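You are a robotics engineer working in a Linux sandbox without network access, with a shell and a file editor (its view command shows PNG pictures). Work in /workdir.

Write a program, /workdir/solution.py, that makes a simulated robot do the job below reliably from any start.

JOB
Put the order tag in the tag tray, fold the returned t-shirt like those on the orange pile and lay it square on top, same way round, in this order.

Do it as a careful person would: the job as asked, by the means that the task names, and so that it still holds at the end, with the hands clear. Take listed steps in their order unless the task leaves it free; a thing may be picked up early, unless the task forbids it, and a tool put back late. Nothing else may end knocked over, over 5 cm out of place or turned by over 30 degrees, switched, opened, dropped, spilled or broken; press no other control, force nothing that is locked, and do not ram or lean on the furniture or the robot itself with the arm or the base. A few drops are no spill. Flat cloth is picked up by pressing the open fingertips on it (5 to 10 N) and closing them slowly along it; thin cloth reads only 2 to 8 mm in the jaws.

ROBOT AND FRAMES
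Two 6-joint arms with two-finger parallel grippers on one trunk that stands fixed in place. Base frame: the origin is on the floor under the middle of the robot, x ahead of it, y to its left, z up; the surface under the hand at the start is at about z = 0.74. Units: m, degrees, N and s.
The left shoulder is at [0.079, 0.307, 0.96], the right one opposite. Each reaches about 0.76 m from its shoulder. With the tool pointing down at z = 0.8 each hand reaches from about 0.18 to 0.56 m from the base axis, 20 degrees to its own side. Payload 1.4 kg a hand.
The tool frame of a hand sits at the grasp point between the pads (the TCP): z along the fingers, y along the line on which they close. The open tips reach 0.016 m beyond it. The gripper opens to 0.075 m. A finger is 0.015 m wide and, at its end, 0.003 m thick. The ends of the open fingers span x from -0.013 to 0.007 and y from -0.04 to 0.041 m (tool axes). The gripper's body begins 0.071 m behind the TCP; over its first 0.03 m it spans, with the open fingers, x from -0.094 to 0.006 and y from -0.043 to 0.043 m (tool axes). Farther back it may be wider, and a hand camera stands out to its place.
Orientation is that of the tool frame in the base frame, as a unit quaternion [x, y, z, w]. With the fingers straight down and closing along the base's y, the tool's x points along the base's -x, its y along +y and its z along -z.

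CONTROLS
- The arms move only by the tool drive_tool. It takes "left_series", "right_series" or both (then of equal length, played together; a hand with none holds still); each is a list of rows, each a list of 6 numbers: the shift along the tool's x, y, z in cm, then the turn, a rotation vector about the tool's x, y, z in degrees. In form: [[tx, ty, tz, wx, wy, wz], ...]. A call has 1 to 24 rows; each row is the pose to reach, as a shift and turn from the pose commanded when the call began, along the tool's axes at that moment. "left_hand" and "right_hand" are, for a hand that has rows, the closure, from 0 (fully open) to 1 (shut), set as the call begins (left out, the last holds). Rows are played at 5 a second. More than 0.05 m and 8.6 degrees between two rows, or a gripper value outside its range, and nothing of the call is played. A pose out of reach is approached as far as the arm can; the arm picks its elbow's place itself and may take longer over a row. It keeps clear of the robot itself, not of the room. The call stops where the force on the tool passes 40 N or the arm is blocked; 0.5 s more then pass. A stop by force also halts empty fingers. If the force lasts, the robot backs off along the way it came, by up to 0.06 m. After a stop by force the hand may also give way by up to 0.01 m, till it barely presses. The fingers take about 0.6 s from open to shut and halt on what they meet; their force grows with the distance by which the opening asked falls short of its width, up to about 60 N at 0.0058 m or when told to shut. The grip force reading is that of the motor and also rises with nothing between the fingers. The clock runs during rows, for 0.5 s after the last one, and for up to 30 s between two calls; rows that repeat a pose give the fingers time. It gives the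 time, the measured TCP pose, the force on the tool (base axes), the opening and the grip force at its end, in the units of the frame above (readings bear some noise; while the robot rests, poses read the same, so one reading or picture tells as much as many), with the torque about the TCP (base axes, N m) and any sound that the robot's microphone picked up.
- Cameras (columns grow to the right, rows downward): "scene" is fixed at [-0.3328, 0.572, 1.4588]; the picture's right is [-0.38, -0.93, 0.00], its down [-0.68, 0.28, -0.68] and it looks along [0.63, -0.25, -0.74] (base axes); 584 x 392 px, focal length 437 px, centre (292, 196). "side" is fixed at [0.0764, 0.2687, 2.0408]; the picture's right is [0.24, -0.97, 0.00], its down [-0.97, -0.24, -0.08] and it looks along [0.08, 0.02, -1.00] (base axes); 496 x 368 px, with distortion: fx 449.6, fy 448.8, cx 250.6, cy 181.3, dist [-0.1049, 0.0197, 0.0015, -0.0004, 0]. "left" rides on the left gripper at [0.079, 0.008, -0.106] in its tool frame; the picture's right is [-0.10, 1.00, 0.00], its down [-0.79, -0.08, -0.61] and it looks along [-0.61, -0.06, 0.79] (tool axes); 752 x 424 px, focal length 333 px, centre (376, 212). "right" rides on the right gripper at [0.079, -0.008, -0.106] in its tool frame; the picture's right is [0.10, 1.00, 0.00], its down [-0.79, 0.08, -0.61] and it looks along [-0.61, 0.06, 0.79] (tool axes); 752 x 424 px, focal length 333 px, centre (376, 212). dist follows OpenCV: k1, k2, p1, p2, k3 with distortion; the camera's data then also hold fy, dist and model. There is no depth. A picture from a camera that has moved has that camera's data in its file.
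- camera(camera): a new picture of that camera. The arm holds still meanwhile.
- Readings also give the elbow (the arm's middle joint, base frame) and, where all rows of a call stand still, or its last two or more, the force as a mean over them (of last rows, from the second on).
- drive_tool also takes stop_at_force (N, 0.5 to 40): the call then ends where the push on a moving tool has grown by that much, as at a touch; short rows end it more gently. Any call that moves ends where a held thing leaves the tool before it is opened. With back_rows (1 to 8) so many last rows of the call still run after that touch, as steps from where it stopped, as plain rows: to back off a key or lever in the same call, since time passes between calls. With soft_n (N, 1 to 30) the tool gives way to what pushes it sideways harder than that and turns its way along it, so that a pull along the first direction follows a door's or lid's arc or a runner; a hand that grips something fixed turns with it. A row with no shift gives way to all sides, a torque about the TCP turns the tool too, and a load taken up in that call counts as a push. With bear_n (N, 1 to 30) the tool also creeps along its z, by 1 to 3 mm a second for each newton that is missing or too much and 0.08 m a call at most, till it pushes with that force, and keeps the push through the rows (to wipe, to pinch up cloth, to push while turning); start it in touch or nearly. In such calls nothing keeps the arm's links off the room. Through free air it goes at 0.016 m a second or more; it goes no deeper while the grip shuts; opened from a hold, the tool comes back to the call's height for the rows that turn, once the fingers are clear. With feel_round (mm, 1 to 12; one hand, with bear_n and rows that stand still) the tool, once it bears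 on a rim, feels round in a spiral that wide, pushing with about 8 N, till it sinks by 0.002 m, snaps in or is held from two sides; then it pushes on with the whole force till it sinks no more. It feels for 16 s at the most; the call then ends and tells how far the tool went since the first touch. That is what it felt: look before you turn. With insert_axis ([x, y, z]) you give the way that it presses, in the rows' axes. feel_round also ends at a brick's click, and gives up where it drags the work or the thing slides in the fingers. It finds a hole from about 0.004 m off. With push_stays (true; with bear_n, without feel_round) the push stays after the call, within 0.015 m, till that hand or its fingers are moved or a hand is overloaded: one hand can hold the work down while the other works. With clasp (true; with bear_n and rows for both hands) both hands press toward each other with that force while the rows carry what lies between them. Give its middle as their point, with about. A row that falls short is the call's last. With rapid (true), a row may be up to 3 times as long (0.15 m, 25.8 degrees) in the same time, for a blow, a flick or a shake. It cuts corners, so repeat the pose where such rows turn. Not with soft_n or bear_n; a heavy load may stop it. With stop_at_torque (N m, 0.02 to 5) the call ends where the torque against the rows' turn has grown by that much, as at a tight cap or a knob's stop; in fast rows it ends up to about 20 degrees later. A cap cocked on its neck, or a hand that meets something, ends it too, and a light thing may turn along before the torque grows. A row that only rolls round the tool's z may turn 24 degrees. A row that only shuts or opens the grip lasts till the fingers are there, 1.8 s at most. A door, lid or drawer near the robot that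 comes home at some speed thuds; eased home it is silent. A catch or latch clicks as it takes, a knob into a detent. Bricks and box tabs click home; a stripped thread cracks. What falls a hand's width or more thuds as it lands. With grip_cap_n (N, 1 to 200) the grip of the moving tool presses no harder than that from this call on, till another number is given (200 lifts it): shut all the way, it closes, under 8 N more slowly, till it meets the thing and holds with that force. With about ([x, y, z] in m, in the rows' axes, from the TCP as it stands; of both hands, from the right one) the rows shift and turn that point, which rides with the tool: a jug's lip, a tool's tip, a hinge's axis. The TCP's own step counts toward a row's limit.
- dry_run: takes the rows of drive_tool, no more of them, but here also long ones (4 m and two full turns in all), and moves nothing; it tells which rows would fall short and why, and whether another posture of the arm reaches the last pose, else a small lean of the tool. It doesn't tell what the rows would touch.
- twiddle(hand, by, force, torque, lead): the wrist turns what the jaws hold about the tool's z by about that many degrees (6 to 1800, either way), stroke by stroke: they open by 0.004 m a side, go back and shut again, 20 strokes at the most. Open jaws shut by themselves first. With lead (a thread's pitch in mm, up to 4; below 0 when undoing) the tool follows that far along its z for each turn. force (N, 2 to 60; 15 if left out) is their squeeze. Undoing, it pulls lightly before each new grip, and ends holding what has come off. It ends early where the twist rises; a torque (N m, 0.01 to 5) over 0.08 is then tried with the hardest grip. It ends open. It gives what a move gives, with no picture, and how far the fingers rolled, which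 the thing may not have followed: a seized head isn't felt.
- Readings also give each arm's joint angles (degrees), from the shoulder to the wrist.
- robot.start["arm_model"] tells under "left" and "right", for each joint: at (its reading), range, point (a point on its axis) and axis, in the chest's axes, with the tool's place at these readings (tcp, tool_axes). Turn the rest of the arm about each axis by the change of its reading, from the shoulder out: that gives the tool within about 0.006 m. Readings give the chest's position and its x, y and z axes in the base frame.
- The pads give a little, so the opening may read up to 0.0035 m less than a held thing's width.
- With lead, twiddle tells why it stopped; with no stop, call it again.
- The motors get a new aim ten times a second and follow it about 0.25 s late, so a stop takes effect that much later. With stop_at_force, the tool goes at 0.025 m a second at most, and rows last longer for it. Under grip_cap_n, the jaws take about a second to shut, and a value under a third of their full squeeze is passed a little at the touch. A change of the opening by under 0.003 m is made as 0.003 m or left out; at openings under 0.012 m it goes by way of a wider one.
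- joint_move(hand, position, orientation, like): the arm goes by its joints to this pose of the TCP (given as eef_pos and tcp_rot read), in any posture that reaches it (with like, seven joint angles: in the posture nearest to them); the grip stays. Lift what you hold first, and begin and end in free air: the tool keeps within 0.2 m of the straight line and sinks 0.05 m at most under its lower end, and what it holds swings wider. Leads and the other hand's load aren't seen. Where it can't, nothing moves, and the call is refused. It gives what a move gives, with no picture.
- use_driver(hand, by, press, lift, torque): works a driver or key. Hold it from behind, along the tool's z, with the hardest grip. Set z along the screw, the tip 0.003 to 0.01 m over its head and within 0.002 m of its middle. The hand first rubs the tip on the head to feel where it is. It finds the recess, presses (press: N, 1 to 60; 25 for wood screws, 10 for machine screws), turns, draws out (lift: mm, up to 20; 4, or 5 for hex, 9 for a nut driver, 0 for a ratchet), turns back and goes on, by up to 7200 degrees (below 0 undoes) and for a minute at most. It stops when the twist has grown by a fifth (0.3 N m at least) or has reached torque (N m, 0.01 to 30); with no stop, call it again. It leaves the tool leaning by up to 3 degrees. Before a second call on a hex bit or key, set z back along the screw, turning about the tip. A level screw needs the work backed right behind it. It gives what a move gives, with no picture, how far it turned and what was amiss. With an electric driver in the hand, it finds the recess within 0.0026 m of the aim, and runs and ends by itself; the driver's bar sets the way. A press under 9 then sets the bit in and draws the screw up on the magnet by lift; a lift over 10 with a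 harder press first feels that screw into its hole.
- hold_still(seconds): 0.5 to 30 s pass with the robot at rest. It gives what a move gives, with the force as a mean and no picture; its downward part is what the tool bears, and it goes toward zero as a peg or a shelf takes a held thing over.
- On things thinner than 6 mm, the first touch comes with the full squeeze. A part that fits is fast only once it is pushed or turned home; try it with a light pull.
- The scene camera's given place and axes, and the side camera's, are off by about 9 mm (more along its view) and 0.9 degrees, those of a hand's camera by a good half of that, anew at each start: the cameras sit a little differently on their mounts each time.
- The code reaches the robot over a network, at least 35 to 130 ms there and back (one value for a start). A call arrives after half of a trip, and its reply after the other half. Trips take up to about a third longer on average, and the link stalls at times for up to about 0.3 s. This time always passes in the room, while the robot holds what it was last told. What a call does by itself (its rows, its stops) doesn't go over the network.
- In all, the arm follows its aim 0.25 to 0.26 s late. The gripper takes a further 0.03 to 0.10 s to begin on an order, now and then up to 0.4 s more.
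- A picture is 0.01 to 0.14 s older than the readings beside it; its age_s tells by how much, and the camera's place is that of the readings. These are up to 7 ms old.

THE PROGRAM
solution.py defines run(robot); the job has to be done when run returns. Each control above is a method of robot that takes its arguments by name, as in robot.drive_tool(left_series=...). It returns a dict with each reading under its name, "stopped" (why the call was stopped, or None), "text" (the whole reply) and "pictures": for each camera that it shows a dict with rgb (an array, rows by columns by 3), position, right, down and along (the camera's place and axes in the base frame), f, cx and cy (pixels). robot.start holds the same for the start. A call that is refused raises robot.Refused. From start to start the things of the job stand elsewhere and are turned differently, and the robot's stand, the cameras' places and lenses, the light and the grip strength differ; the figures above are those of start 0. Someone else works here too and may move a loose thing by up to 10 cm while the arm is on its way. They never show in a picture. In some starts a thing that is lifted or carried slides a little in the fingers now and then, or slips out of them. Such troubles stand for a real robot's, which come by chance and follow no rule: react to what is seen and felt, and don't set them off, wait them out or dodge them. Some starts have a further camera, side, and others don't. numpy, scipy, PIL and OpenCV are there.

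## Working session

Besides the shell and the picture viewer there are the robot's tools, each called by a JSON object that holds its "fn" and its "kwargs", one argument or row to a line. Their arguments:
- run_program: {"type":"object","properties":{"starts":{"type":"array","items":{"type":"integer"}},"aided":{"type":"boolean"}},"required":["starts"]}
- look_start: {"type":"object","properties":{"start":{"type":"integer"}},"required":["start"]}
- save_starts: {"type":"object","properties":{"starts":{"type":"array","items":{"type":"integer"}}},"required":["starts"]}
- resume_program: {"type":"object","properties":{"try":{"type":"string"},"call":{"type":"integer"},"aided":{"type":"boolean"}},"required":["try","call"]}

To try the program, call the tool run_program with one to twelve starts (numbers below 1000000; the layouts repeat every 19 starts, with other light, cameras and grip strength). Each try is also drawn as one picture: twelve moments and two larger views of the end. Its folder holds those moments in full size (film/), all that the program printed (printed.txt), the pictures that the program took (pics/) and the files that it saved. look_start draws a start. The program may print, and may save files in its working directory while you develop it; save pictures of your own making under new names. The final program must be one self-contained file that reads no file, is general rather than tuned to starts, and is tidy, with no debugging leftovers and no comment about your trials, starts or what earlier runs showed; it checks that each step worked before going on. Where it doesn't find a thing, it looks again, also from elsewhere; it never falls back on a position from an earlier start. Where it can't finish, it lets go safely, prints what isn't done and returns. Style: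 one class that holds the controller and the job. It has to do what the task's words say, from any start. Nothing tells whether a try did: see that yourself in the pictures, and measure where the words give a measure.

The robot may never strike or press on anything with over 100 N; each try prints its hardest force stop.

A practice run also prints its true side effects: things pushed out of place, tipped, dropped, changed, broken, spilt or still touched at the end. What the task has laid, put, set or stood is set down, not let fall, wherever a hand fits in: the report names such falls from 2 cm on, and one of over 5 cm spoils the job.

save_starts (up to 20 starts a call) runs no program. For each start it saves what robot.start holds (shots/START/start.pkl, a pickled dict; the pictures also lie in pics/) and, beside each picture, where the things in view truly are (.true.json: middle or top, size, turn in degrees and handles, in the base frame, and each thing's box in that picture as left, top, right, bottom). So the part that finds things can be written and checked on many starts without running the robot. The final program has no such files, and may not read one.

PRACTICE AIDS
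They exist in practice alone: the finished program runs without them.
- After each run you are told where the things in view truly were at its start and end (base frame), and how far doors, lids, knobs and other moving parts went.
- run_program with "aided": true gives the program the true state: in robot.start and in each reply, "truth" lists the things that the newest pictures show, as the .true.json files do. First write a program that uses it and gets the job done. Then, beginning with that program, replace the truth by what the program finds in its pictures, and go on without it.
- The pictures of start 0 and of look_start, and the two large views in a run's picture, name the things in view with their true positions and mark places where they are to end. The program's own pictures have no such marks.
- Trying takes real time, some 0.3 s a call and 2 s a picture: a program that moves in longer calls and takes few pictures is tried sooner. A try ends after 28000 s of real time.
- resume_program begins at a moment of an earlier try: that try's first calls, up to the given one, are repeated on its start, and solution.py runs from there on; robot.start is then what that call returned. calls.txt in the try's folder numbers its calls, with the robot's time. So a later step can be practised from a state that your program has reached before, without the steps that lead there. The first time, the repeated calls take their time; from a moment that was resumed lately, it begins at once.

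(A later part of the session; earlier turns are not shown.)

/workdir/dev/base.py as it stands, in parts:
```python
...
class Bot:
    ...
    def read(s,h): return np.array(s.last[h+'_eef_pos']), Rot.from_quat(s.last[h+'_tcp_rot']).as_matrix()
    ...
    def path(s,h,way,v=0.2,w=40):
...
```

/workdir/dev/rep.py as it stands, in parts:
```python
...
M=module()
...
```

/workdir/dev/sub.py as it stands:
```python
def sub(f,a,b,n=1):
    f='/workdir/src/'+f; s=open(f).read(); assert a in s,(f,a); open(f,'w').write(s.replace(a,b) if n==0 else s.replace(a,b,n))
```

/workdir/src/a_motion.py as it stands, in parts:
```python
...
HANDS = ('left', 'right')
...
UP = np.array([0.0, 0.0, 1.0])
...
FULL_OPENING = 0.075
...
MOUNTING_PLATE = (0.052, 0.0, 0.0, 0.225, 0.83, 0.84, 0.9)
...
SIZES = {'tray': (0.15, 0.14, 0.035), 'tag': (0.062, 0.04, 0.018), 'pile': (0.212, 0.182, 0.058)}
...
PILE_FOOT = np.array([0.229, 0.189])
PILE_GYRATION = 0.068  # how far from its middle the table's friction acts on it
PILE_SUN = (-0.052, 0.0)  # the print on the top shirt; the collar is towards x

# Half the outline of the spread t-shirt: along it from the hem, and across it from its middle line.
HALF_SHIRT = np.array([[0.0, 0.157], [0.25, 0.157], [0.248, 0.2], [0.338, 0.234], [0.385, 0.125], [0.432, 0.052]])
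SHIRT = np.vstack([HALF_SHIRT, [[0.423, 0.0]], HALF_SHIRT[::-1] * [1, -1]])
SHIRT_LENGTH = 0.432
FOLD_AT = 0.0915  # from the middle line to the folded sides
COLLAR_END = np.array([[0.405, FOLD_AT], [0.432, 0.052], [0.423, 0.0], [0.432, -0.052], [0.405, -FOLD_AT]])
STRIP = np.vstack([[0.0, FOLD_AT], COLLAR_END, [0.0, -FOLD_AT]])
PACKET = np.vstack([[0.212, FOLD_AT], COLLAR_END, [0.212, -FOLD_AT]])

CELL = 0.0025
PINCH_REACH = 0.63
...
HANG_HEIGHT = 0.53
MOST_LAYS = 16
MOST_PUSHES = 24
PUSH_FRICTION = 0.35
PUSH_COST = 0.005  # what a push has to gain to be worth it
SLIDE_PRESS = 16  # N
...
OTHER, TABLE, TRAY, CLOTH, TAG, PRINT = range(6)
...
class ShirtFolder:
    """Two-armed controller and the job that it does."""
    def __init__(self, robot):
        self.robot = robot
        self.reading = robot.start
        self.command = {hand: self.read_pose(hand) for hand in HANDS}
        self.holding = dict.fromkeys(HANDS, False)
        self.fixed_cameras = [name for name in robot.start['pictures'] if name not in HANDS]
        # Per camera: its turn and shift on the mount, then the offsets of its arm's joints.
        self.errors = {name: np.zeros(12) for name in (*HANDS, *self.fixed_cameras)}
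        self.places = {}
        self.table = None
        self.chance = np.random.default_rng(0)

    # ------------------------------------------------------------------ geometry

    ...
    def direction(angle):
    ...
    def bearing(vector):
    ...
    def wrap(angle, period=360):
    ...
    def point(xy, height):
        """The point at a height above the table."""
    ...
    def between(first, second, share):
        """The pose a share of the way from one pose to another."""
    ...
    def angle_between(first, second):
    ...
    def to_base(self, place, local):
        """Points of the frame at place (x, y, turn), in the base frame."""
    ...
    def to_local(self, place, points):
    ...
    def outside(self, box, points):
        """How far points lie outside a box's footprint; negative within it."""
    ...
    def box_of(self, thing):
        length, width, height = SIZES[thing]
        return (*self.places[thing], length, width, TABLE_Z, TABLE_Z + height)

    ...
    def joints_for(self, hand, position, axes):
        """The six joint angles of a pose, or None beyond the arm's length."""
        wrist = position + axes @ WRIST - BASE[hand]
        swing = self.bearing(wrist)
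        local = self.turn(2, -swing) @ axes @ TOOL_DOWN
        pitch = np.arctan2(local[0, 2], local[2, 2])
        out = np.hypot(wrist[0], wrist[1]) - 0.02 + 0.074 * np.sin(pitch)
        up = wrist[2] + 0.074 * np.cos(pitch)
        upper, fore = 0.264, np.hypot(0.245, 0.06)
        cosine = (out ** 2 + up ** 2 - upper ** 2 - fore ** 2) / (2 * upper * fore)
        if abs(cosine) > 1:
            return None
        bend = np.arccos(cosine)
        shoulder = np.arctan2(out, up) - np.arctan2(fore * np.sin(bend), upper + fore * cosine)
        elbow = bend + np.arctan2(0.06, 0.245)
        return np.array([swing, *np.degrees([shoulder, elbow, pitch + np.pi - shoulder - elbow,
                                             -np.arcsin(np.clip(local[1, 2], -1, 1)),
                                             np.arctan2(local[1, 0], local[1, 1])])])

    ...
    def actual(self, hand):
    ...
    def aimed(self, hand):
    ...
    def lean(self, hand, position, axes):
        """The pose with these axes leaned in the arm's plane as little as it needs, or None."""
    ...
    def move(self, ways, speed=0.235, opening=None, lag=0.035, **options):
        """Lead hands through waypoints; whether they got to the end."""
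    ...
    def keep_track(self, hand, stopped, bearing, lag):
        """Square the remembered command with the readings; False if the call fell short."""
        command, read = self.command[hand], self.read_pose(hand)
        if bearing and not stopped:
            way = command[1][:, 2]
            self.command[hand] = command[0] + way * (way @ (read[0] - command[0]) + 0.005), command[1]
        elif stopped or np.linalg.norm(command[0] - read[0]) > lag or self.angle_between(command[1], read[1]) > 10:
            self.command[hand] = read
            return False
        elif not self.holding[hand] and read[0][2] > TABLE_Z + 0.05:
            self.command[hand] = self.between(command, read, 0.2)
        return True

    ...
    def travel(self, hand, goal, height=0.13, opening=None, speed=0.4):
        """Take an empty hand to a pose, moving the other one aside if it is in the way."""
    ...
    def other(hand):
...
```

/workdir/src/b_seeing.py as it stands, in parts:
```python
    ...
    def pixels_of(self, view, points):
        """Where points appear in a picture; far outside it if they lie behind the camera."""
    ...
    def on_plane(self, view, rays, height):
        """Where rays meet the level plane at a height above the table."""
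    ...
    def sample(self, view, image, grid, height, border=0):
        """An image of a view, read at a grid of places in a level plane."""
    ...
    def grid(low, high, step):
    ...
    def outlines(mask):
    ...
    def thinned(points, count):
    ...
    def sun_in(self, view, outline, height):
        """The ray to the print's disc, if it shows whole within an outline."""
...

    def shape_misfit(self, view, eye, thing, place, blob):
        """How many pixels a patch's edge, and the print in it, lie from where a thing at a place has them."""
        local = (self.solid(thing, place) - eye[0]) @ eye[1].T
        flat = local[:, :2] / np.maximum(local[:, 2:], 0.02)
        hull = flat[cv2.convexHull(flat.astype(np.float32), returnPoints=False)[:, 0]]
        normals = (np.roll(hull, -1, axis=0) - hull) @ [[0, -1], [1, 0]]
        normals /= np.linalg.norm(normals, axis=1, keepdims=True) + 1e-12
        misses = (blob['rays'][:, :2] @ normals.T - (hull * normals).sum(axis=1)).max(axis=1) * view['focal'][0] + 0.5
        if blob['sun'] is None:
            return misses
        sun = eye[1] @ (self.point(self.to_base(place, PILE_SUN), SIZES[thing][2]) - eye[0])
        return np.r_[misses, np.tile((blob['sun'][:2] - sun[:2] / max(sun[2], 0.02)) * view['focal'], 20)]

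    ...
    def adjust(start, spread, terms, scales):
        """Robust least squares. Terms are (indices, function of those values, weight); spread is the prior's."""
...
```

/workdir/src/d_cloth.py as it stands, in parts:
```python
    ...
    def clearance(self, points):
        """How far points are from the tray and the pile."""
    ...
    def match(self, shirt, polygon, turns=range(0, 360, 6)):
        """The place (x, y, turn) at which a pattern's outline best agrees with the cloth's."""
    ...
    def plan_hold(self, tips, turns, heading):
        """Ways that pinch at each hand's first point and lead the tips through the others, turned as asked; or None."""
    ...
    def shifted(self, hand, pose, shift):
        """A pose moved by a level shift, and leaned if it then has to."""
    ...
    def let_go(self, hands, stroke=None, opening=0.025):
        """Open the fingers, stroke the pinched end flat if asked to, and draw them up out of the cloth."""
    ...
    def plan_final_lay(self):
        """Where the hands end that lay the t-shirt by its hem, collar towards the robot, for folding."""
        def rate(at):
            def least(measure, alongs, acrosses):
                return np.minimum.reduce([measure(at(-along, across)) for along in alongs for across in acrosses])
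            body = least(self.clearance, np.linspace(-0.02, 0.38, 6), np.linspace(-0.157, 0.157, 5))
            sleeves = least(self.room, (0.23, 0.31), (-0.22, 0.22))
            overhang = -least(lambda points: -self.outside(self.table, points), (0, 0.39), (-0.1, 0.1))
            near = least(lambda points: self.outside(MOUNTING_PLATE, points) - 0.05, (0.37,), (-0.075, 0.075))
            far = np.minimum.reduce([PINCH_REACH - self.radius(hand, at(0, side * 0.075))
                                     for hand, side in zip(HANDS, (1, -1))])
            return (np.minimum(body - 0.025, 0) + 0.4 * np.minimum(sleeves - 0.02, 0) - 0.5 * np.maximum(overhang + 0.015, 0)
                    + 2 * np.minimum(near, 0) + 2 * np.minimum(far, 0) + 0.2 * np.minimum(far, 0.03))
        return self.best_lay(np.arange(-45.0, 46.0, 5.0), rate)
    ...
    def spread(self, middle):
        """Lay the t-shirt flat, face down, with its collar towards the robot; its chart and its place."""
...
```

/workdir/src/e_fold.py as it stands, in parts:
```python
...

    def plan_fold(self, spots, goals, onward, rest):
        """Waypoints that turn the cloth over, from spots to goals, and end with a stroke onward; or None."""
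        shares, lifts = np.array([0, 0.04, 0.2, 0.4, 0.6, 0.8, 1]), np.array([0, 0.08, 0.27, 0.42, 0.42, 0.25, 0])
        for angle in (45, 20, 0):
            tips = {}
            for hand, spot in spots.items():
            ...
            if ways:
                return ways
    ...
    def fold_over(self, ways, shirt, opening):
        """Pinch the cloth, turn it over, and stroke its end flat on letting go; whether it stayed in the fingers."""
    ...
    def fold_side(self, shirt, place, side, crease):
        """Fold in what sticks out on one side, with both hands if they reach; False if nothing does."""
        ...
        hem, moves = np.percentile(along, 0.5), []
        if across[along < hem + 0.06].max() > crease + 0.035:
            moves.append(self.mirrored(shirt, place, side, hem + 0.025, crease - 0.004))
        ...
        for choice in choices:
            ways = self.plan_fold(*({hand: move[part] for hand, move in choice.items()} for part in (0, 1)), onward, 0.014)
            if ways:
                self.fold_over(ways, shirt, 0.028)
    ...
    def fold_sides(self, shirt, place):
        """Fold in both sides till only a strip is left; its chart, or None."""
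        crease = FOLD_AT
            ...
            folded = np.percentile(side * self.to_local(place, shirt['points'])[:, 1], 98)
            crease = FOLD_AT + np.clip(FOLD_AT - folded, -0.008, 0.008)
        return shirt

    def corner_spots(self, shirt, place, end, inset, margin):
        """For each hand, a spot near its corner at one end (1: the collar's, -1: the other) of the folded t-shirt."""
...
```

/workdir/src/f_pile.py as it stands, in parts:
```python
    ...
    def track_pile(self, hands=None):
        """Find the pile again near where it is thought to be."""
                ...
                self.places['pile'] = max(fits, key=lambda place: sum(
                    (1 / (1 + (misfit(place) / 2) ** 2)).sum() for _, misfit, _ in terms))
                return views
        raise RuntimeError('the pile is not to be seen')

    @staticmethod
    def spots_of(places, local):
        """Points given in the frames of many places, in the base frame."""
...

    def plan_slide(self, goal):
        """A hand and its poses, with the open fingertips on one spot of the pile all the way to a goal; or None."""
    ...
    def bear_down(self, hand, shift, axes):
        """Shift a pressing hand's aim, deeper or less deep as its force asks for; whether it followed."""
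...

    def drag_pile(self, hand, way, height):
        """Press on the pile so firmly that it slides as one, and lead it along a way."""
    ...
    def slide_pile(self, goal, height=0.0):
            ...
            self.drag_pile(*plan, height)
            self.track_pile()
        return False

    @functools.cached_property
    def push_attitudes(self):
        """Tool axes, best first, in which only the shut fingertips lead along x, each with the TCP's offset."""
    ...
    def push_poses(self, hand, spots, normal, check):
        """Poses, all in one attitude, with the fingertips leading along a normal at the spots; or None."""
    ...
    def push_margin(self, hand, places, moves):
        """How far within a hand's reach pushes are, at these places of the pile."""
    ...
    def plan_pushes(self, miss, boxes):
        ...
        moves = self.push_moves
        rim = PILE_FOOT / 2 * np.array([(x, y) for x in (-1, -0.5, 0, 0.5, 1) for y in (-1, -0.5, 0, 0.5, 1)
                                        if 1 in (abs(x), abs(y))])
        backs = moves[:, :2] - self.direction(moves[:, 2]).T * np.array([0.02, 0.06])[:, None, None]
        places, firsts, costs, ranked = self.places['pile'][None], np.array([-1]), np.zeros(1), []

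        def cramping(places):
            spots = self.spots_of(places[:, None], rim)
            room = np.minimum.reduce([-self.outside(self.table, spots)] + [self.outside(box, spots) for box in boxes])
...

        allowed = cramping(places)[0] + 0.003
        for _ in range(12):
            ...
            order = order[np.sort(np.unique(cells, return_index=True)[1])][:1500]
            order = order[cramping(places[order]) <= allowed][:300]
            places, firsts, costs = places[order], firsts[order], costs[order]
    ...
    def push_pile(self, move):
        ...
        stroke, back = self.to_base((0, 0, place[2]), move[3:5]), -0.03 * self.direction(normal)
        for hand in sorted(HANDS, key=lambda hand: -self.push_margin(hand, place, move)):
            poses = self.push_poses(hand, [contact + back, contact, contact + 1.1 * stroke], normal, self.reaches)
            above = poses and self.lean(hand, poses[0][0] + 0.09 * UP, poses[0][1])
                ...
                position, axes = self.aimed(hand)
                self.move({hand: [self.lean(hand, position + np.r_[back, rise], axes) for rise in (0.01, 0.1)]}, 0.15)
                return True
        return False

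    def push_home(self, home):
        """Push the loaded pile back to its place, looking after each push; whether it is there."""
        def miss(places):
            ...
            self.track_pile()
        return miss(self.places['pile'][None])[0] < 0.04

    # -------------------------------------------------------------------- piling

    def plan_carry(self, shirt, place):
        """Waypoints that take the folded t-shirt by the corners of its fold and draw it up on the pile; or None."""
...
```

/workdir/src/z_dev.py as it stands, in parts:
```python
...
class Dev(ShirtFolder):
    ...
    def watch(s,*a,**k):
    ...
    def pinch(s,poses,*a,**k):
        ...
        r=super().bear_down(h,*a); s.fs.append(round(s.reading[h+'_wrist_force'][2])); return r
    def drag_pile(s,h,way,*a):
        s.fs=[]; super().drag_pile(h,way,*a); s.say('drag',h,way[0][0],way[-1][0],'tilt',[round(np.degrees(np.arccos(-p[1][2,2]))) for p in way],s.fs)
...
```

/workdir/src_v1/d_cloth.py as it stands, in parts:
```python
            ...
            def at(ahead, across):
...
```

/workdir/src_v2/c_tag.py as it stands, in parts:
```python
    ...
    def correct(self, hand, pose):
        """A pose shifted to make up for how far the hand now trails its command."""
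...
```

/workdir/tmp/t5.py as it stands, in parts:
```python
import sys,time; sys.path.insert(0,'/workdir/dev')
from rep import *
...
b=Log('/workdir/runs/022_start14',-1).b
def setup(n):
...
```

View /workdir/tmp/m.png

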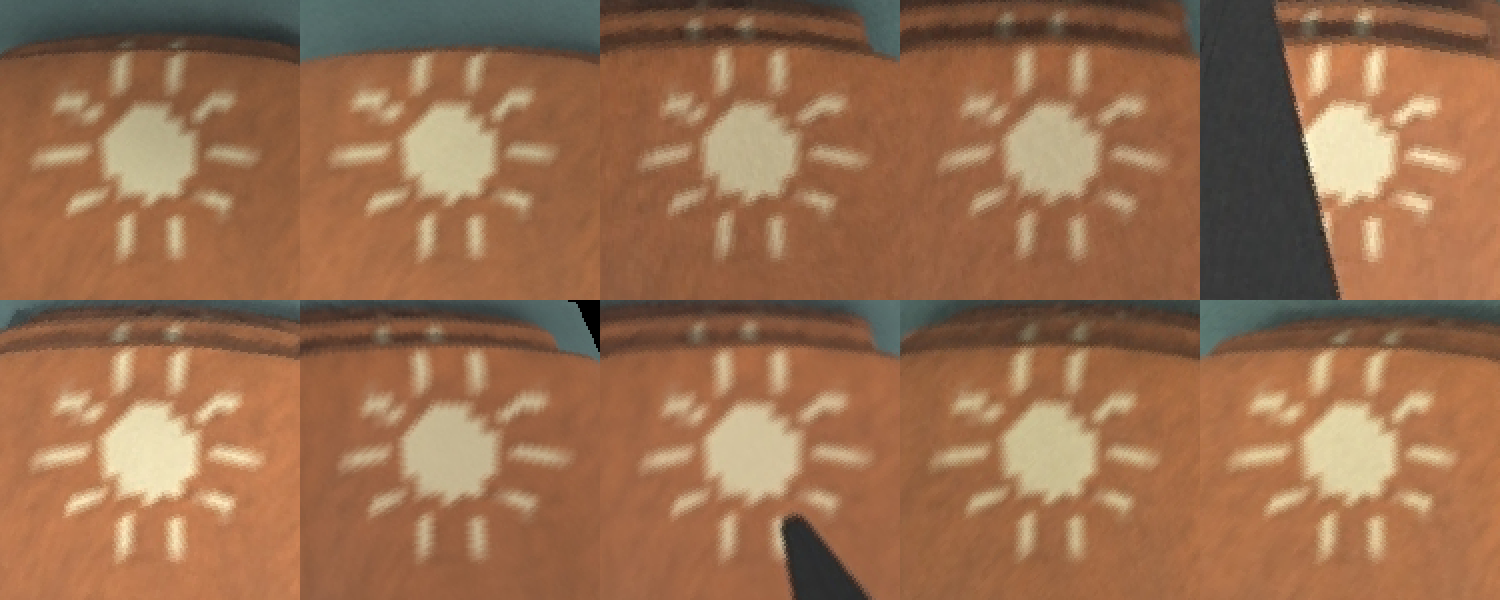

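```bash
cd /workdir && cp -r src src_v3 && cd dev && cat > ../tmp/e1.py <<'E'
import sys; sys.path.insert(0,'/workdir/dev')
from sub import sub
import re
# sizes become an attribute, so that the pile can grow
for f in ('a_motion.py','b_seeing.py'):
    p='/workdir/src/'+f; s=open(p).read(); s=s.replace("SIZES[thing]","self.sizes[thing]"); open(p,'w').write(s)
sub('a_motion.py',"        self.places = {}\n","        self.places = {}\n        self.sizes = dict(SIZES)\n        self.loaded = False  # whether the t-shirt lies on the pile\n        self.push_slack = {}  # per side of the pile, how much of a push's stroke is lost\n")
sub('a_motion.py',"np.linalg.norm(command[0] - read[0]) > lag or self.angle_between(command[1], read[1]) > 10:","np.linalg.norm(command[0] - read[0]) > lag or self.angle_between(command[1], read[1]) > 290 * lag:")
sub('a_motion.py',"PILE_SUN = (-0.052, 0.0)  # the print on the top shirt; the collar is towards x\n","PILE_SUN = (-0.052, 0.0)  # the print on the top shirt; the collar is towards x\nSUN_RAYS = 10\nPILE_RIM = PILE_FOOT / 2 * np.array([(x, y) for x in (-1, -0.5, 0, 0.5, 1) for y in (-1, -0.5, 0, 0.5, 1)\n                                     if 1 in (abs(x), abs(y))])\n")
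sub('a_motion.py',"PACKET = np.vstack([[0.212, FOLD_AT], COLLAR_END, [0.212, -FOLD_AT]])\n","PACKET = (0.22, 2 * FOLD_AT, 0.022)  # the folded t-shirt's length, width and height\nHALF_FOLD_RUN = 0.4\n")
sub('a_motion.py',"MOST_LAYS = 16\n","MOST_LAYS = 16\nMOST_FOLDS = 4\n")
sub('b_seeing.py',"'sun': self.sun_in(view, outline, self.sizes[thing][2]) if thing == 'pile' else None})","'sun': self.sun_in(view, outline, SIZES[thing][2]) if thing == 'pile' and not self.loaded\n                              else None})")
sub('b_seeing.py',"    def shape_misfit(",'''    def read_print(self, views, guess, height):
        """The place of a folded shirt as its print gives it, its turn being roughly known; or None."""
        disc, found = self.grid((-0.07, -0.07), (0.07, 0.07), 0.0015), []
        ring = np.abs(np.linalg.norm(disc, axis=-1) - 0.051) < 0.019
        for view in views:
            rim = self.to_base(guess, PILE_SUN + 0.06 * self.direction(np.arange(0, 360, 30)).T)
            outline = self.pixels_of(view, [self.point(spot, height) for spot in rim]).astype(np.float32)
            ray = self.sun_in(view, outline, height) if view['tool'] else None
            if ray is not None:
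                sun = (*self.on_plane(view, ray[None], height)[0], guess[2])
                rays = disc[ring & (self.sample(view, view['labels'], self.to_base(sun, disc), height) == PRINT)]
                phase = np.exp(1j * SUN_RAYS * np.arctan2(rays[:, 1], rays[:, 0])).sum() / max(len(rays), 400)
                if abs(phase) > 0.4:
                    turn = guess[2] + np.degrees(np.angle(-phase)) / SUN_RAYS
                    found.append([*self.to_base((*sun[:2], turn), np.negative(PILE_SUN)), turn])
        return np.median(found, axis=0) if found else None

    def shape_misfit(''')

s=open('/workdir/src/f_pile.py').read()
a=s.index("    def plan_carry("); s=s[:a]
s+='''    def plan_carry(self, shirt, packet):
        """Waypoints that take the folded t-shirt by the corners of its fold and draw it up on the pile; or None."""
        pile, top = self.places['pile'], SIZES['pile'][2]
        spots = self.corner_spots(shirt, (*packet[:2], packet[2] + 180), 0.005, 0.016)
        width = np.linalg.norm(spots['left'] - spots['right']) + 0.004
        way = [(0, 0), (0, 0.03), (0.08, 0.1), (0.25, 0.15), (0.55, 0.15), (0.78, 0.115), (0.92, top + 0.03), (1, top + 0.018)]
        tips = {hand: [self.point(spots[hand] + share * (self.to_base(pile, (-0.094, side * width)) - spots[hand]), height)
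                       for share, height in way] for hand, side in zip(HANDS, (0.5, -0.5))}
        turns = [self.turn(2, min(1, 1.5 * share) * self.wrap(pile[2] - packet[2])) for share, _ in way]
        return self.plan_hold(tips, turns, packet[2] + 90)

    def carry_to_pile(self, shirt, packet):
        """Lay the folded t-shirt on the pile; whether it was let go there."""
        ways = self.plan_carry(shirt, packet)
        shifts = ways and self.pinch({hand: way[0] for hand, way in ways.items()}, shirt, 0.05)
        held = shifts and self.move({hand: [self.shifted(hand, pose, (shifts[hand] - shifts[self.other(hand)]) / 2)
                                            for pose in way[1:]] for hand, way in ways.items()}, 0.1)
        if ways:
            self.let_go(HANDS, opening=0.035)
        return bool(held)

    def load_pile(self, loaded):
        self.loaded = loaded
        self.sizes['pile'] = (*SIZES['pile'][:2], SIZES['pile'][2] + loaded * PACKET[2])
'''
open('/workdir/src/f_pile.py','w').write(s)
sub('f_pile.py',"""for _, misfit, _ in terms))
                return views""","""for _, misfit, _ in terms))
                top = None if self.loaded else self.read_print(views, self.places['pile'], SIZES['pile'][2])
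                if top is not None:
                    self.places['pile'] = top
                return views""")
sub('f_pile.py',"    def plan_slide(self, goal):",'''    def cramping(self, places, boxes):
        """By how much the pile, at these places, comes too near to boxes or to falling off the table."""
        spots = self.spots_of(places[..., None, :], PILE_RIM)
        room = np.minimum.reduce([self.outside(box, spots) for box in boxes]).min(axis=-1)
        return np.maximum(0.025 - room, 0) + np.maximum(0.09 + self.outside(self.table, places), 0)

    def way_round(self, goal, boxes):
        """The place by way of which the pile slides to a goal, clear of boxes and within reach."""
        start = self.places['pile']
        spots = np.vstack([goal[:2], self.grid((0.1, -0.7), (0.75, 0.5), 0.02).reshape(-1, 2)])
        vias = np.c_[spots, np.full(len(spots), start[2] + self.wrap(goal[2] - start[2]))]
        places = np.vstack([np.linspace(start, vias, 9), np.linspace(vias, vias[0], 9)])
        radius = np.minimum(*(self.radius(hand, spots) for hand in HANDS))
        cost = (np.linalg.norm(spots - start[:2], axis=1) + np.linalg.norm(spots - goal[:2], axis=1)
                + 10 * self.cramping(places, boxes).sum(axis=0) + 10 * np.maximum(np.abs(radius - 0.4) - 0.15, 0)
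                + 10 * np.maximum(0.12 - self.outside(MOUNTING_PLATE, spots), 0))
        cost[0] -= 0.1
        return vias[cost.argmin()]

    def plan_slide(self, goal):''')
s=open('/workdir/src/f_pile.py').read()
a=s.index("    def drag_pile("); b=s.index("    @functools.cached_property\n    def push_attitudes")
s=s[:a]+'''    def drag_pile(self, hand, way):
        """Press on the pile so firmly that it slides as one, and lead it along a way."""
        position, axes = way[0]
        self.travel(hand, self.shifted(hand, (position + 0.035 * UP, axes), (0, 0)), 0.16, FULL_OPENING)
        self.holding[hand] = True
        self.move({hand: [self.correct(hand, (position + 0.004 * UP, axes))]}, 0.06)
        for _ in range(12):
            if self.reading[hand + '_wrist_force'][2] > SLIDE_PRESS - 2:
                break
            self.bear_down(hand, (0, 0), axes)
        run = (way[-1][0] - position)[:2]
        # The loaded arm gives, so the fingertips stay a little behind their reading.
        goal = self.actual(hand)[0][:2] + run * (1 + 0.012 / np.linalg.norm(run))
        for _ in range(50):
            left = goal - self.actual(hand)[0][:2]
            distance = np.linalg.norm(left)
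            step = min(distance, 0.02)
            share = np.clip(1 - (distance - step) / np.linalg.norm(run), 0, 0.999) * (len(way) - 1)
            axes = self.between(way[int(share)], way[int(share) + 1], share % 1)[1]
            if distance < 0.005 or not self.bear_down(hand, left * step / distance, axes):
                break
        # The sideways pull is let off first, or the top shirt would slip as the press eases.
        position, axes = self.actual(hand)[0], self.aimed(hand)[1]
        self.move({hand: [(np.r_[position[:2], self.aimed(hand)[0][2]], axes)]}, 0.06, lag=0.08)
        self.holding[hand] = False
        self.move({hand: [self.shifted(hand, (position + rise * UP, axes), (0, 0)) for rise in (0.005, 0.08)]}, 0.1)
        self.places['pile'] = self.places['pile'] + np.r_[run - (goal - position[:2]), self.wrap(
            self.bearing(axes[:, 1]) - self.bearing(way[0][1][:, 1]))]

    def slide_pile(self, goal, boxes):
        """Slide the pile to a place, round boxes; whether it is now there."""
        for _ in range(6):
            miss = goal - self.places['pile']
            if np.linalg.norm(miss[:2]) < 0.025 and abs(self.wrap(miss[2])) < 12:
                return True
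            plan = self.plan_slide(self.way_round(goal, boxes))
            if plan is None:
                break
            self.drag_pile(*plan)
            self.track_pile()
        return False

'''+s[b:]
a=s.index("        rim = PILE_FOOT / 2"); b=s.index("        backs = moves")
s=s[:a]+s[b:]
a=s.index("\n        def cramping(places):"); b=s.index("        allowed = ")
s=s[:a]+s[b:]
s=s.replace("allowed = cramping(places)[0]","allowed = self.cramping(places, boxes)[0]").replace("order[cramping(places[order])","order[self.cramping(places[order], boxes)")
s=s.replace("""        for hand in sorted(HANDS, key=lambda hand: -self.push_margin(hand, place, move)):
            poses = self.push_poses(hand, [contact + back, contact, contact + 1.1 * stroke], normal, self.reaches)""","""        side = round(move[2] / 90) % 4
        slack = self.push_slack.get(side, 0.008)
        touch = contact + slack * self.direction(normal)
        for hand in sorted(HANDS, key=lambda hand: -self.push_margin(hand, place, move)):
            poses = self.push_poses(hand, [contact + back, touch, touch + stroke], normal, self.reaches)""")
s=s.replace("""for rise in (0.01, 0.1)]}, 0.15)
                return True""","""for rise in (0.01, 0.1)]}, 0.15)
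                expected = self.places['pile']
                self.track_pile()
                lost = (expected - self.places['pile'])[:2] @ self.direction(normal)
                self.push_slack[side] = np.clip(slack + 0.6 * lost, 0.0, 0.03)
                return True""")
s=s.replace("""                break
            self.track_pile()
        return miss(""","""                break
        return miss(""")
open('/workdir/src/f_pile.py','w').write(s)

s=open('/workdir/src/e_fold.py').read()
a=s.index("    def corner_spots(")
s=s[:a]+'''    def corner_spots(self, shirt, place, inset, margin):
        """For each hand, a spot near its corner at the folded t-shirt's near end, to which a place's x axis points."""
        local, spots = self.to_local(place, shirt['points']), {}
        for hand, side in zip(HANDS, (-1, 1)):
            tail = local[local[:, 0] > np.percentile(local[:, 0], 99) - 0.06]
            across = side * (np.percentile(side * tail[:, 1], 97) - margin)
            along = local[np.abs(local[:, 1] - across) < 0.005, 0].max() - inset
            spots[hand] = self.to_base(place, (along, across))
        return spots

    def fold_half(self, shirt, place):
        """Bring the shoulders over to the hem with both hands; whether that was done."""
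        for inset in (0.012, 0.025, 0.038):
            spots = self.corner_spots(shirt, place, inset, 0.016)
            goals = {hand: self.to_base(place, self.to_local(place, spot) * [1, 1.03] - [HALF_FOLD_RUN, 0])
                     for hand, spot in spots.items()}
            ways = self.plan_fold(spots, goals, place[2] + 180, 0.025, 0.3)
            if ways:
                return self.fold_over(ways, shirt, 0.035)
        return False

    def fit_box(self, shirt, place, size):
        """The rectangle (x, y, turn, length, width) that agrees best with the folded t-shirt's outline."""
        outline = self.thinned(shirt['outline'], 250)
        terms = [(np.arange(5), lambda box: 1000 * self.outside(box, outline), 0.05)]
        return self.adjust([*shirt['middle'], place[2], *size[:2]], np.array([0.02, 0.02, 8, 0.03, 0.03]), terms,
                           np.geomspace(40, 6, 10))

    def fold(self, shirt, place):
        """Fold the spread t-shirt; its chart, and its rectangle with the collar towards x if it came out neat."""
        shirt, done = self.fold_sides(shirt, place)
        if not done:
            return shirt, None
        place = self.match(shirt, STRIP, place[2] + np.arange(-12, 13, 4))
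        done = self.fold_half(shirt, place)
        shirt = self.watch(self.to_base(place, (0.08, 0)), 0.012)
        return shirt, self.fit_box(shirt, (0, 0, self.wrap(place[2] + 180)), PACKET) if done else None
'''
s=s.replace("def plan_fold(self, spots, goals, onward, rest):","def plan_fold(self, spots, goals, onward, rest, arch):")
s=s.replace("""from spots to goals, and end with a stroke onward; or None.""","""in an arch from spots to goals, and end with a stroke onward; or None.""")
s=s.replace("np.array([0, 0.08, 0.27, 0.42, 0.42, 0.25, 0])","arch * np.array([0, 0.22, 0.66, 1, 1, 0.6, 0])")
s=s.replace("for part in (0, 1)), onward, 0.014)","for part in (0, 1)),\n                                  onward, 0.014, 0.42)")
s=s.replace("its chart, or None.","its chart, and whether that was done.").replace("            else:\n                return None\n            folded","            else:\n                return shirt, False\n            folded").replace("-0.008, 0.008)\n        return shirt\n","-0.008, 0.008)\n        return shirt, True\n")
s=s.replace("> crease + 0.035","> crease + 0.022")
open('/workdir/src/e_fold.py','w').write(s)

sub('d_cloth.py',"""            far = np.minimum.reduce([PINCH_REACH - self.radius(hand, at(0, side * 0.075))
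                                     for hand, side in zip(HANDS, (1, -1))])
""","""            far = np.minimum.reduce([reach - self.radius(hand, at(along, side * across))
                                     for hand, side in zip(HANDS, (1, -1))
                                     for reach, along, across in ((PINCH_REACH, -0.015, 0.146), (0.675, 0.01, 0.05))])
""")
sub('d_cloth.py',"+ 2 * np.minimum(near, 0) + 2 * np.minimum(far, 0) + 0.2 * np.minimum(far, 0.03))","+ 2 * np.minimum(near, 0) + 2 * np.minimum(far, 0) - 0.05 * far)")
open('/workdir/src/g_job.py','w').write('''
    # ------------------------------------------------------------------- the job

    def fold_neatly(self, middle):
        """Spread and fold the t-shirt, afresh if need be; its chart and its rectangle."""
        for _ in range(MOST_FOLDS):
            shirt, packet = self.fold(*self.spread(middle))
            if packet is not None:
                return shirt, packet
            middle = shirt['middle']
        raise RuntimeError('the t-shirt is not folded neatly')

    def pile_up(self, shirt, packet):
        """Slide the pile before the folded t-shirt and draw that up on it."""
        before = self.to_base(packet, (-packet[3] / 2 - PILE_FOOT[0] / 2 - 0.035, 0))
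        if not self.slide_pile(np.r_[before, packet[2]], [packet, self.box_of('tray')]):
            raise RuntimeError('the pile does not come within reach of both hands')
        self.track_pile(HANDS)
        self.load_pile(self.carry_to_pile(shirt, packet))
''')
E
python ../tmp/e1.py && cd .. && sed -i 's/def drag_pile(s,h,way,\*a)/def drag_pile(s,h,way,*a)/' src/z_dev.py && ./mk.sh && cat tmp/t5.py | head -30
```

```text
import sys,time; sys.path.insert(0,'/workdir/dev')
from rep import *
LY=pickle.load(open('/workdir/tmp/layouts.pkl','rb'))
PILE={0:(0.654,0.029,21),1:(0.177,-0.623,-12),2:(0.542,-0.374,22),3:(0.542,-0.622,-25),4:(0.552,-0.478,-18),5:(0.497,-0.552,-16),6:(0.092,-0.699,-58),7:(0.661,0.065,77),8:(0.457,-0.297,-30),9:(0.526,-0.443,24),10:(0.549,-0.314,27),11:(0.512,-0.617,-28),12:(0.559,-0.476,-29),13:(0.595,-0.529,0),14:(0.431,-0.463,24),15:(0.409,-0.625,-25),16:(0.461,-0.491,21),17:(0.509,-0.346,-21),18:(0.58,-0.548,26)}
b=Log('/workdir/runs/022_start14',-1).b
def setup(n):
    l=LY[n]; lo,hi=np.array(l['lo']),np.array(l['hi']); yaw=l['yaw']
    if hi[0]-lo[0]<0.69: hi[0]=lo[0]+0.7
    b.table=np.r_[b.to_base((0,0,yaw),(lo+hi)/2),yaw,hi-lo]; t=l['tr']['tag tray']
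    b.places={'tray':np.r_[t['centre'][:2],t['yaw']],'pile':np.array(PILE[n],float)}
    return l
if __name__=='__main__':
  rng=np.random.default_rng(0)
  for n in map(int,sys.argv[1:]):
    setup(n); t=time.time(); end=b.plan_final_lay(); pk=b.to_base(end,(-0.30,0)); home=b.places['pile'].copy()
    def push(move):
        place=b.places['pile']; contact,normal=b.to_base(place,move[:2]),place[2]+move[2]
        stroke,back=b.to_base((0,0,place[2]),move[3:5]),-0.03*b.direction(normal)
        for hand in sorted(M.HANDS,key=lambda h:-b.push_margin(h,place,move)):
            poses=b.push_poses(hand,[contact+back,contact,contact+1.1*stroke],normal,b.reaches)
            if poses and b.lean(hand,poses[0][0]+0.09*M.UP,poses[0][1]):
                b.places['pile']=np.r_[b.to_base(place,move[5:7]*rng.uniform(.8,1.05)+rng.normal(0,.003,2)),place[2]+move[7]*rng.uniform(.9,1.5)+rng.normal(0,3)]; cnt.append(hand[0]); return True
        cnt.append('x'); return False
    b.push_pile=push; b.track_pile=lambda *a:None
    cnt=[]; m=b.slide_pile(b.beyond_both_hands,0.004,[b.box_of('tray'),(*pk,end[2],0.22,0.19)])
    print(n,'end',end,'in',''.join(cnt),round(m,3),b.places['pile'],round(time.time()-t)); cnt=[]
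    miss=lambda p:np.linalg.norm(p[:,:2]-home[:2],axis=1)+0.0015*np.abs(b.wrap(p[:,2]-home[2]))
    m=b.slide_pile(miss,0.02,[b.box_of('tray')]); print('    back',''.join(cnt),round(m,3),b.places['pile']-home,round(time.time()-t),flush=True)
```

```bash
cd /workdir/dev && cat > ../tmp/t8.py <<'E'
import sys; sys.path.insert(0,'/workdir/tmp')
from t5 import *
def synth(poly):
    grid=b.grid((-0.1,-0.9),(1.0,0.8),M.CELL); px=np.round((poly-grid[0,0])/M.CELL).astype(np.int32)[:,::-1]
    mask=cv2.fillPoly(np.zeros(grid.shape[:2],'u1'),[np.ascontiguousarray(px)],1)>0; o=max(b.outlines(mask),key=len)
    return dict(grid=grid,mask=mask,points=grid[mask],outline=grid[o[:,1],o[:,0]],middle=grid[mask].mean(0),area=mask.sum()*M.CELL**2,height=.005,print=np.zeros((0,2)))
tl=lambda p:round(np.degrees(np.arccos(-p[1][2,2])))
if __name__=='__main__':
  for n in map(int,sys.argv[1:]):
    setup(n); t=time.time(); end=b.plan_final_lay(); p=np.r_[b.to_base(end,(0.012,0)),end[2]+180]; sh=synth(b.to_base(p,M.SHIRT)); out=[]
    b.fold_over=lambda ways,*a:out.append(''.join(f"{h[0]}{tl(w[0])}" for h,w in ways.items())) or True
    for side in (1,-1): k=len(out); b.fold_side(sh,p,side,M.FOLD_AT); len(out)>k or out.append('NONE')
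    st=synth(b.to_base(p,M.STRIP)); b.fold_half(st,p) or out.append('NOHALF')
    pk=np.r_[b.to_base(p,(0.085,0)),end[2],.22,.183]; ps=synth(b.to_base(pk,np.array([(1,1),(1,-1),(-1,-1),(-1,1)])*[.11,.0915]))
    legs=[]
    def drag(h,way): legs.append(h[0]+str(max(map(tl,way)))); 
    ps0=b.plan_slide
    def plan(g):
        r=M.ShirtFolder.plan_slide(b,g)
        if r: b.places['pile']=g.copy(); legs.append(np.round(g[:2],2).tolist())
        return r
    b.plan_slide=plan; b.drag_pile=drag; b.track_pile=lambda *a:None; home=b.places['pile'].copy()
    ok=b.slide_pile(np.r_[b.to_base(pk,(-.26,0)),pk[2]],[pk,b.box_of('tray')]); w=b.plan_carry(ps,pk); cnt=[]
    def push(move):
        place=b.places['pile']; contact,normal=b.to_base(place,move[:2]),place[2]+move[2]
        stroke,back=b.to_base((0,0,place[2]),move[3:5]),-0.03*b.direction(normal)
        for hand in sorted(M.HANDS,key=lambda h:-b.push_margin(h,place,move)):
            poses=b.push_poses(hand,[contact+back,contact,contact+1.1*stroke],normal,b.reaches)
            if poses and b.lean(hand,poses[0][0]+0.09*M.UP,poses[0][1]):
                b.places['pile']=np.r_[b.to_base(place,move[5:7]),place[2]+move[7]]; cnt.append(hand[0]+str(round(100*np.linalg.norm(stroke)))); return True
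        cnt.append('x'); return False
    b.push_pile=push; b.load_pile(True); hm=b.push_home(home); b.load_pile(False)
    print(n,'end',end,'clr %.3f room %.3f'%(b.clearance(sh['outline']).min(),-b.outside(b.table,sh['outline']).max()),out,'slide',ok,legs,'carry',w and [tl(x[-1]) for x in w.values()],'home',hm,''.join(cnt),b.places['pile']-home,round(time.time()-t),flush=True)
E
export OMP_NUM_THREADS=1; (python ../tmp/t8.py 2 3 4 5 8 9 10 11 0 1 > ../tmp/o1.txt &  python ../tmp/t8.py 12 13 14 15 16 17 18 6 7 > ../tmp/o2.txt; wait); cat ../tmp/o1.txt ../tmp/o2.txt
```

```text
2 end [ 0.64 -0.07  0.  ] clr 0.021 room 0.050 ['r36', 'l36r36', 'l12r28'] slide True [[0.32, -0.28], 'r0', [0.31, -0.07], 'r0'] carry [20, 20] home True xxxl4xxxxl4xxxxxl4xxxxxxl4xxxxxxl4xxxxxxxl4r4xxxxxxxxr4xxr2r4r4 [-0.     0.001  0.458] 9
3 end [ 0.66 -0.07 15.  ] clr 0.030 room -0.023 ['r36', 'l36r20', 'l12r28'] slide False [[0.44, -0.46], 'r16', [0.44, -0.46], 'r0', [0.44, -0.46], 'r0', [0.44, -0.46], 'r0', [0.44, -0.46], 'r0', [0.44, -0.46], 'r0'] carry None home True xxxxr4xxxxxxxxxr4xxxxr4xr4xxr2xxr4xxr2r4r2 [ 0.     0.    -0.114] 7
4 end [ 0.63 -0.09  0.  ] clr 0.078 room -0.008 ['r36', 'l36r36', 'l20r20'] slide False [[0.32, -0.36], 'r4', [0.32, -0.36], 'r0', [0.32, -0.36], 'r0', [0.32, -0.36], 'r0', [0.32, -0.36], 'r0', [0.32, -0.36], 'r0'] carry [32, 4] home True xl4xxxxxxxxxxr4r4xxxxxxr4xxr4xxxxr4xr4xxr4r8 [ 0.002 -0.001  4.13 ] 8
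5 end [ 0.64 -0.08  5.  ] clr 0.043 room -0.008 ['r36', 'l36r28', 'l12r20'] slide False [[0.36, -0.44], 'r4', [0.36, -0.44], 'r0', [0.36, -0.44], 'r0', [0.36, -0.44], 'r0', [0.36, -0.44], 'r0', [0.36, -0.44], 'r0'] carry [60, 4] home True xxxxxxxxr4r8xxxxxr4xxxxxxxr5r4xr4r5 [ 0.     0.001 -0.38 ] 7
8 end [  0.64  -0.03 -10.  ] clr -0.003 room -0.000 ['l36r36', 'l36', 'l36r12'] slide True [[0.32, -0.4], 'r0', [0.31, 0.03], 'r0'] carry [12, 28] home True xxxxxl4xxxxxxxl4xxxxxl4xxxxl4xxl4xl4xxr4xxxr4r4xl4l4 [ 0.002  0.    -2.619] 8
9 end [ 0.67 -0.02  0.  ] clr 0.028 room -0.015 ['l36r36', 'l36', 'l20r20'] slide False [[0.38, -0.44], 'r0', [0.38, -0.44], 'r0', [0.38, -0.44], 'r0', [0.38, -0.44], 'r0', [0.38, -0.44], 'r0', [0.38, -0.44], 'r0'] carry [56, 4] home True xr8xr4xxr4r4 [-0.006 -0.    -0.396] 5
10 end [0.67 0.01 0.  ] clr 0.041 room 0.020 ['l36r36', 'l36r36', 'l28r12'] slide True [[0.34, -0.2], 'r0', [0.34, 0.01], 'r0'] carry [20, 20] home True xxxxxl4xxxxxxxxl4xxxxxxxxl4xxxl4xxxxxxxxxxxl5xxxxr4xxxxxxxr5r2xr5xr5r4 [-0.002 -0.002 -2.015] 7
11 end [ 0.61 -0.12  0.  ] clr 0.028 room -0.006 ['r36', 'l36', 'l28r28'] slide False [[0.3, -0.44], 'r10', [0.3, -0.44], 'r0', [0.3, -0.44], 'r0', [0.3, -0.44], 'r0', [0.3, -0.44], 'r0', [0.3, -0.44], 'r0'] carry [42, 28] home True r4xxxxxxxxxxr4r4xxxxxr8xxxr4xxxxxxxxxr4r4r8 [ 0.002 -0.001 -1.491] 10
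0 end [  0.57   0.21 -35.  ] clr 0.026 room 0.048 ['l28', 'l28', 'NOHALF'] slide False [] carry None home True  [0. 0. 0.] 7
1 end [ 0.53 -0.25 45.  ] clr -0.028 room 0.057 ['r28', 'r28', 'NOHALF'] slide True [[0.29, -0.49], 'r0'] carry None home True xxxr8xxxr4r4xxr2r4r4 [ 0.001  0.    -4.068] 7
12 end [ 0.62 -0.11  0.  ] clr 0.078 room -0.010 ['r36', 'l36r28', 'l28r20'] slide False [[0.32, -0.44], 'r4', [0.32, -0.44], 'r0', [0.32, -0.44], 'r0', [0.32, -0.44], 'r0', [0.32, -0.44], 'r0', [0.32, -0.44], 'r0'] carry [38, 28] home True r4xr8xxxxxxxr4xxxr4xxxxr2xr4xr8r4 [-0.003 -0.001 -0.088] 8
13 end [ 0.62 -0.11  0.  ] clr 0.099 room -0.010 ['r36', 'l36r28', 'l28r20'] slide False [[0.32, -0.44], 'r14', [0.32, -0.44], 'r0', [0.32, -0.44], 'r0', [0.32, -0.44], 'r0', [0.32, -0.44], 'r0', [0.32, -0.44], 'r0'] carry [38, 28] home True xxxxxxxr8xxxxxxxr4xxxxxxxr4r4xxxxxxxxxxxxxr4xr4xxr2r4r4 [-0.     0.    -0.791] 9
14 end [ 0.63 -0.09  0.  ] clr 0.078 room -0.009 ['r36', 'l36r36', 'l20r20'] slide False [[0.34, -0.5], 'r0', [0.34, -0.5], 'r0', [0.34, -0.5], 'r0', [0.34, -0.5], 'r0', [0.34, -0.5], 'r0', [0.34, -0.5], 'r0'] carry [83, 4] home True xr4r8 [-0.005 -0.002 -0.192] 6
15 end [ 0.6  -0.14  0.  ] clr 0.065 room 0.004 ['r28', 'l36r20', 'l28r28'] slide False [[0.28, -0.46], 'r6', [0.28, -0.46], 'r0', [0.28, -0.46], 'r0', [0.28, -0.46], 'r0', [0.28, -0.46], 'r0', [0.28, -0.46], 'r0'] carry [51, 20] home True xxxxr4xxxxxxr4xxxxr2xxxxxxxxxxr4xxxxr4xxxxxxxxr4xxxxr4r5r2 [ 0.003  0.001 -0.949] 9
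16 end [ 0.6  -0.14  0.  ] clr 0.070 room 0.006 ['r28', 'l36r20', 'l28r28'] slide False [[0.28, -0.46], 'r0', [0.28, -0.46], 'r0', [0.28, -0.46], 'r0', [0.28, -0.46], 'r0', [0.28, -0.46], 'r0', [0.28, -0.46], 'r0'] carry [51, 20] home True xr8xxxr8r4xr4xxr2xr4r4 [-0.004 -0.     0.649] 8
17 end [ 0.64 -0.06 -5.  ] clr 0.021 room 0.043 ['l36r36', 'l36r36', 'l28r4'] slide True [[0.3, -0.24], 'r0', [0.31, -0.03], 'r0'] carry [20, 20] home True xxxxl4xxxl4xxxxxl4xxxxl4xxxxl4xl2xxxxxxl4xxxr4xxxxxr2xr4xr2xr2r8 [-0.002  0.002  0.315] 8
18 end [ 0.66 -0.04  5.  ] clr 0.025 room -0.008 ['r36', 'l36r36', 'l12r28'] slide False [[0.38, -0.4], 'r14', [0.38, -0.4], 'r0', [0.38, -0.4], 'r0', [0.38, -0.4], 'r0', [0.38, -0.4], 'r0', [0.38, -0.4], 'r0'] carry [48, 20] home True xxr4xxxxxxr8xxxxxxxxr4xxxr4xxr4xr2xr4r5 [-0.002  0.001 -1.193] 6
6 end [ 0.52 -0.26 45.  ] clr 0.057 room 0.006 ['r28', 'r28', 'NOHALF'] slide True [[0.28, -0.5], 'r0'] carry None home True xr8r4xxr4xr4xxr5xxxxr2xxxxr4xr4xr4xr4 [-0.009 -0.    -0.729] 8
7 end [  0.55   0.23 -40.  ] clr 0.019 room 0.053 ['l28', 'l28', 'NOHALF'] slide False [] carry None home True  [0. 0. 0.] 7
```

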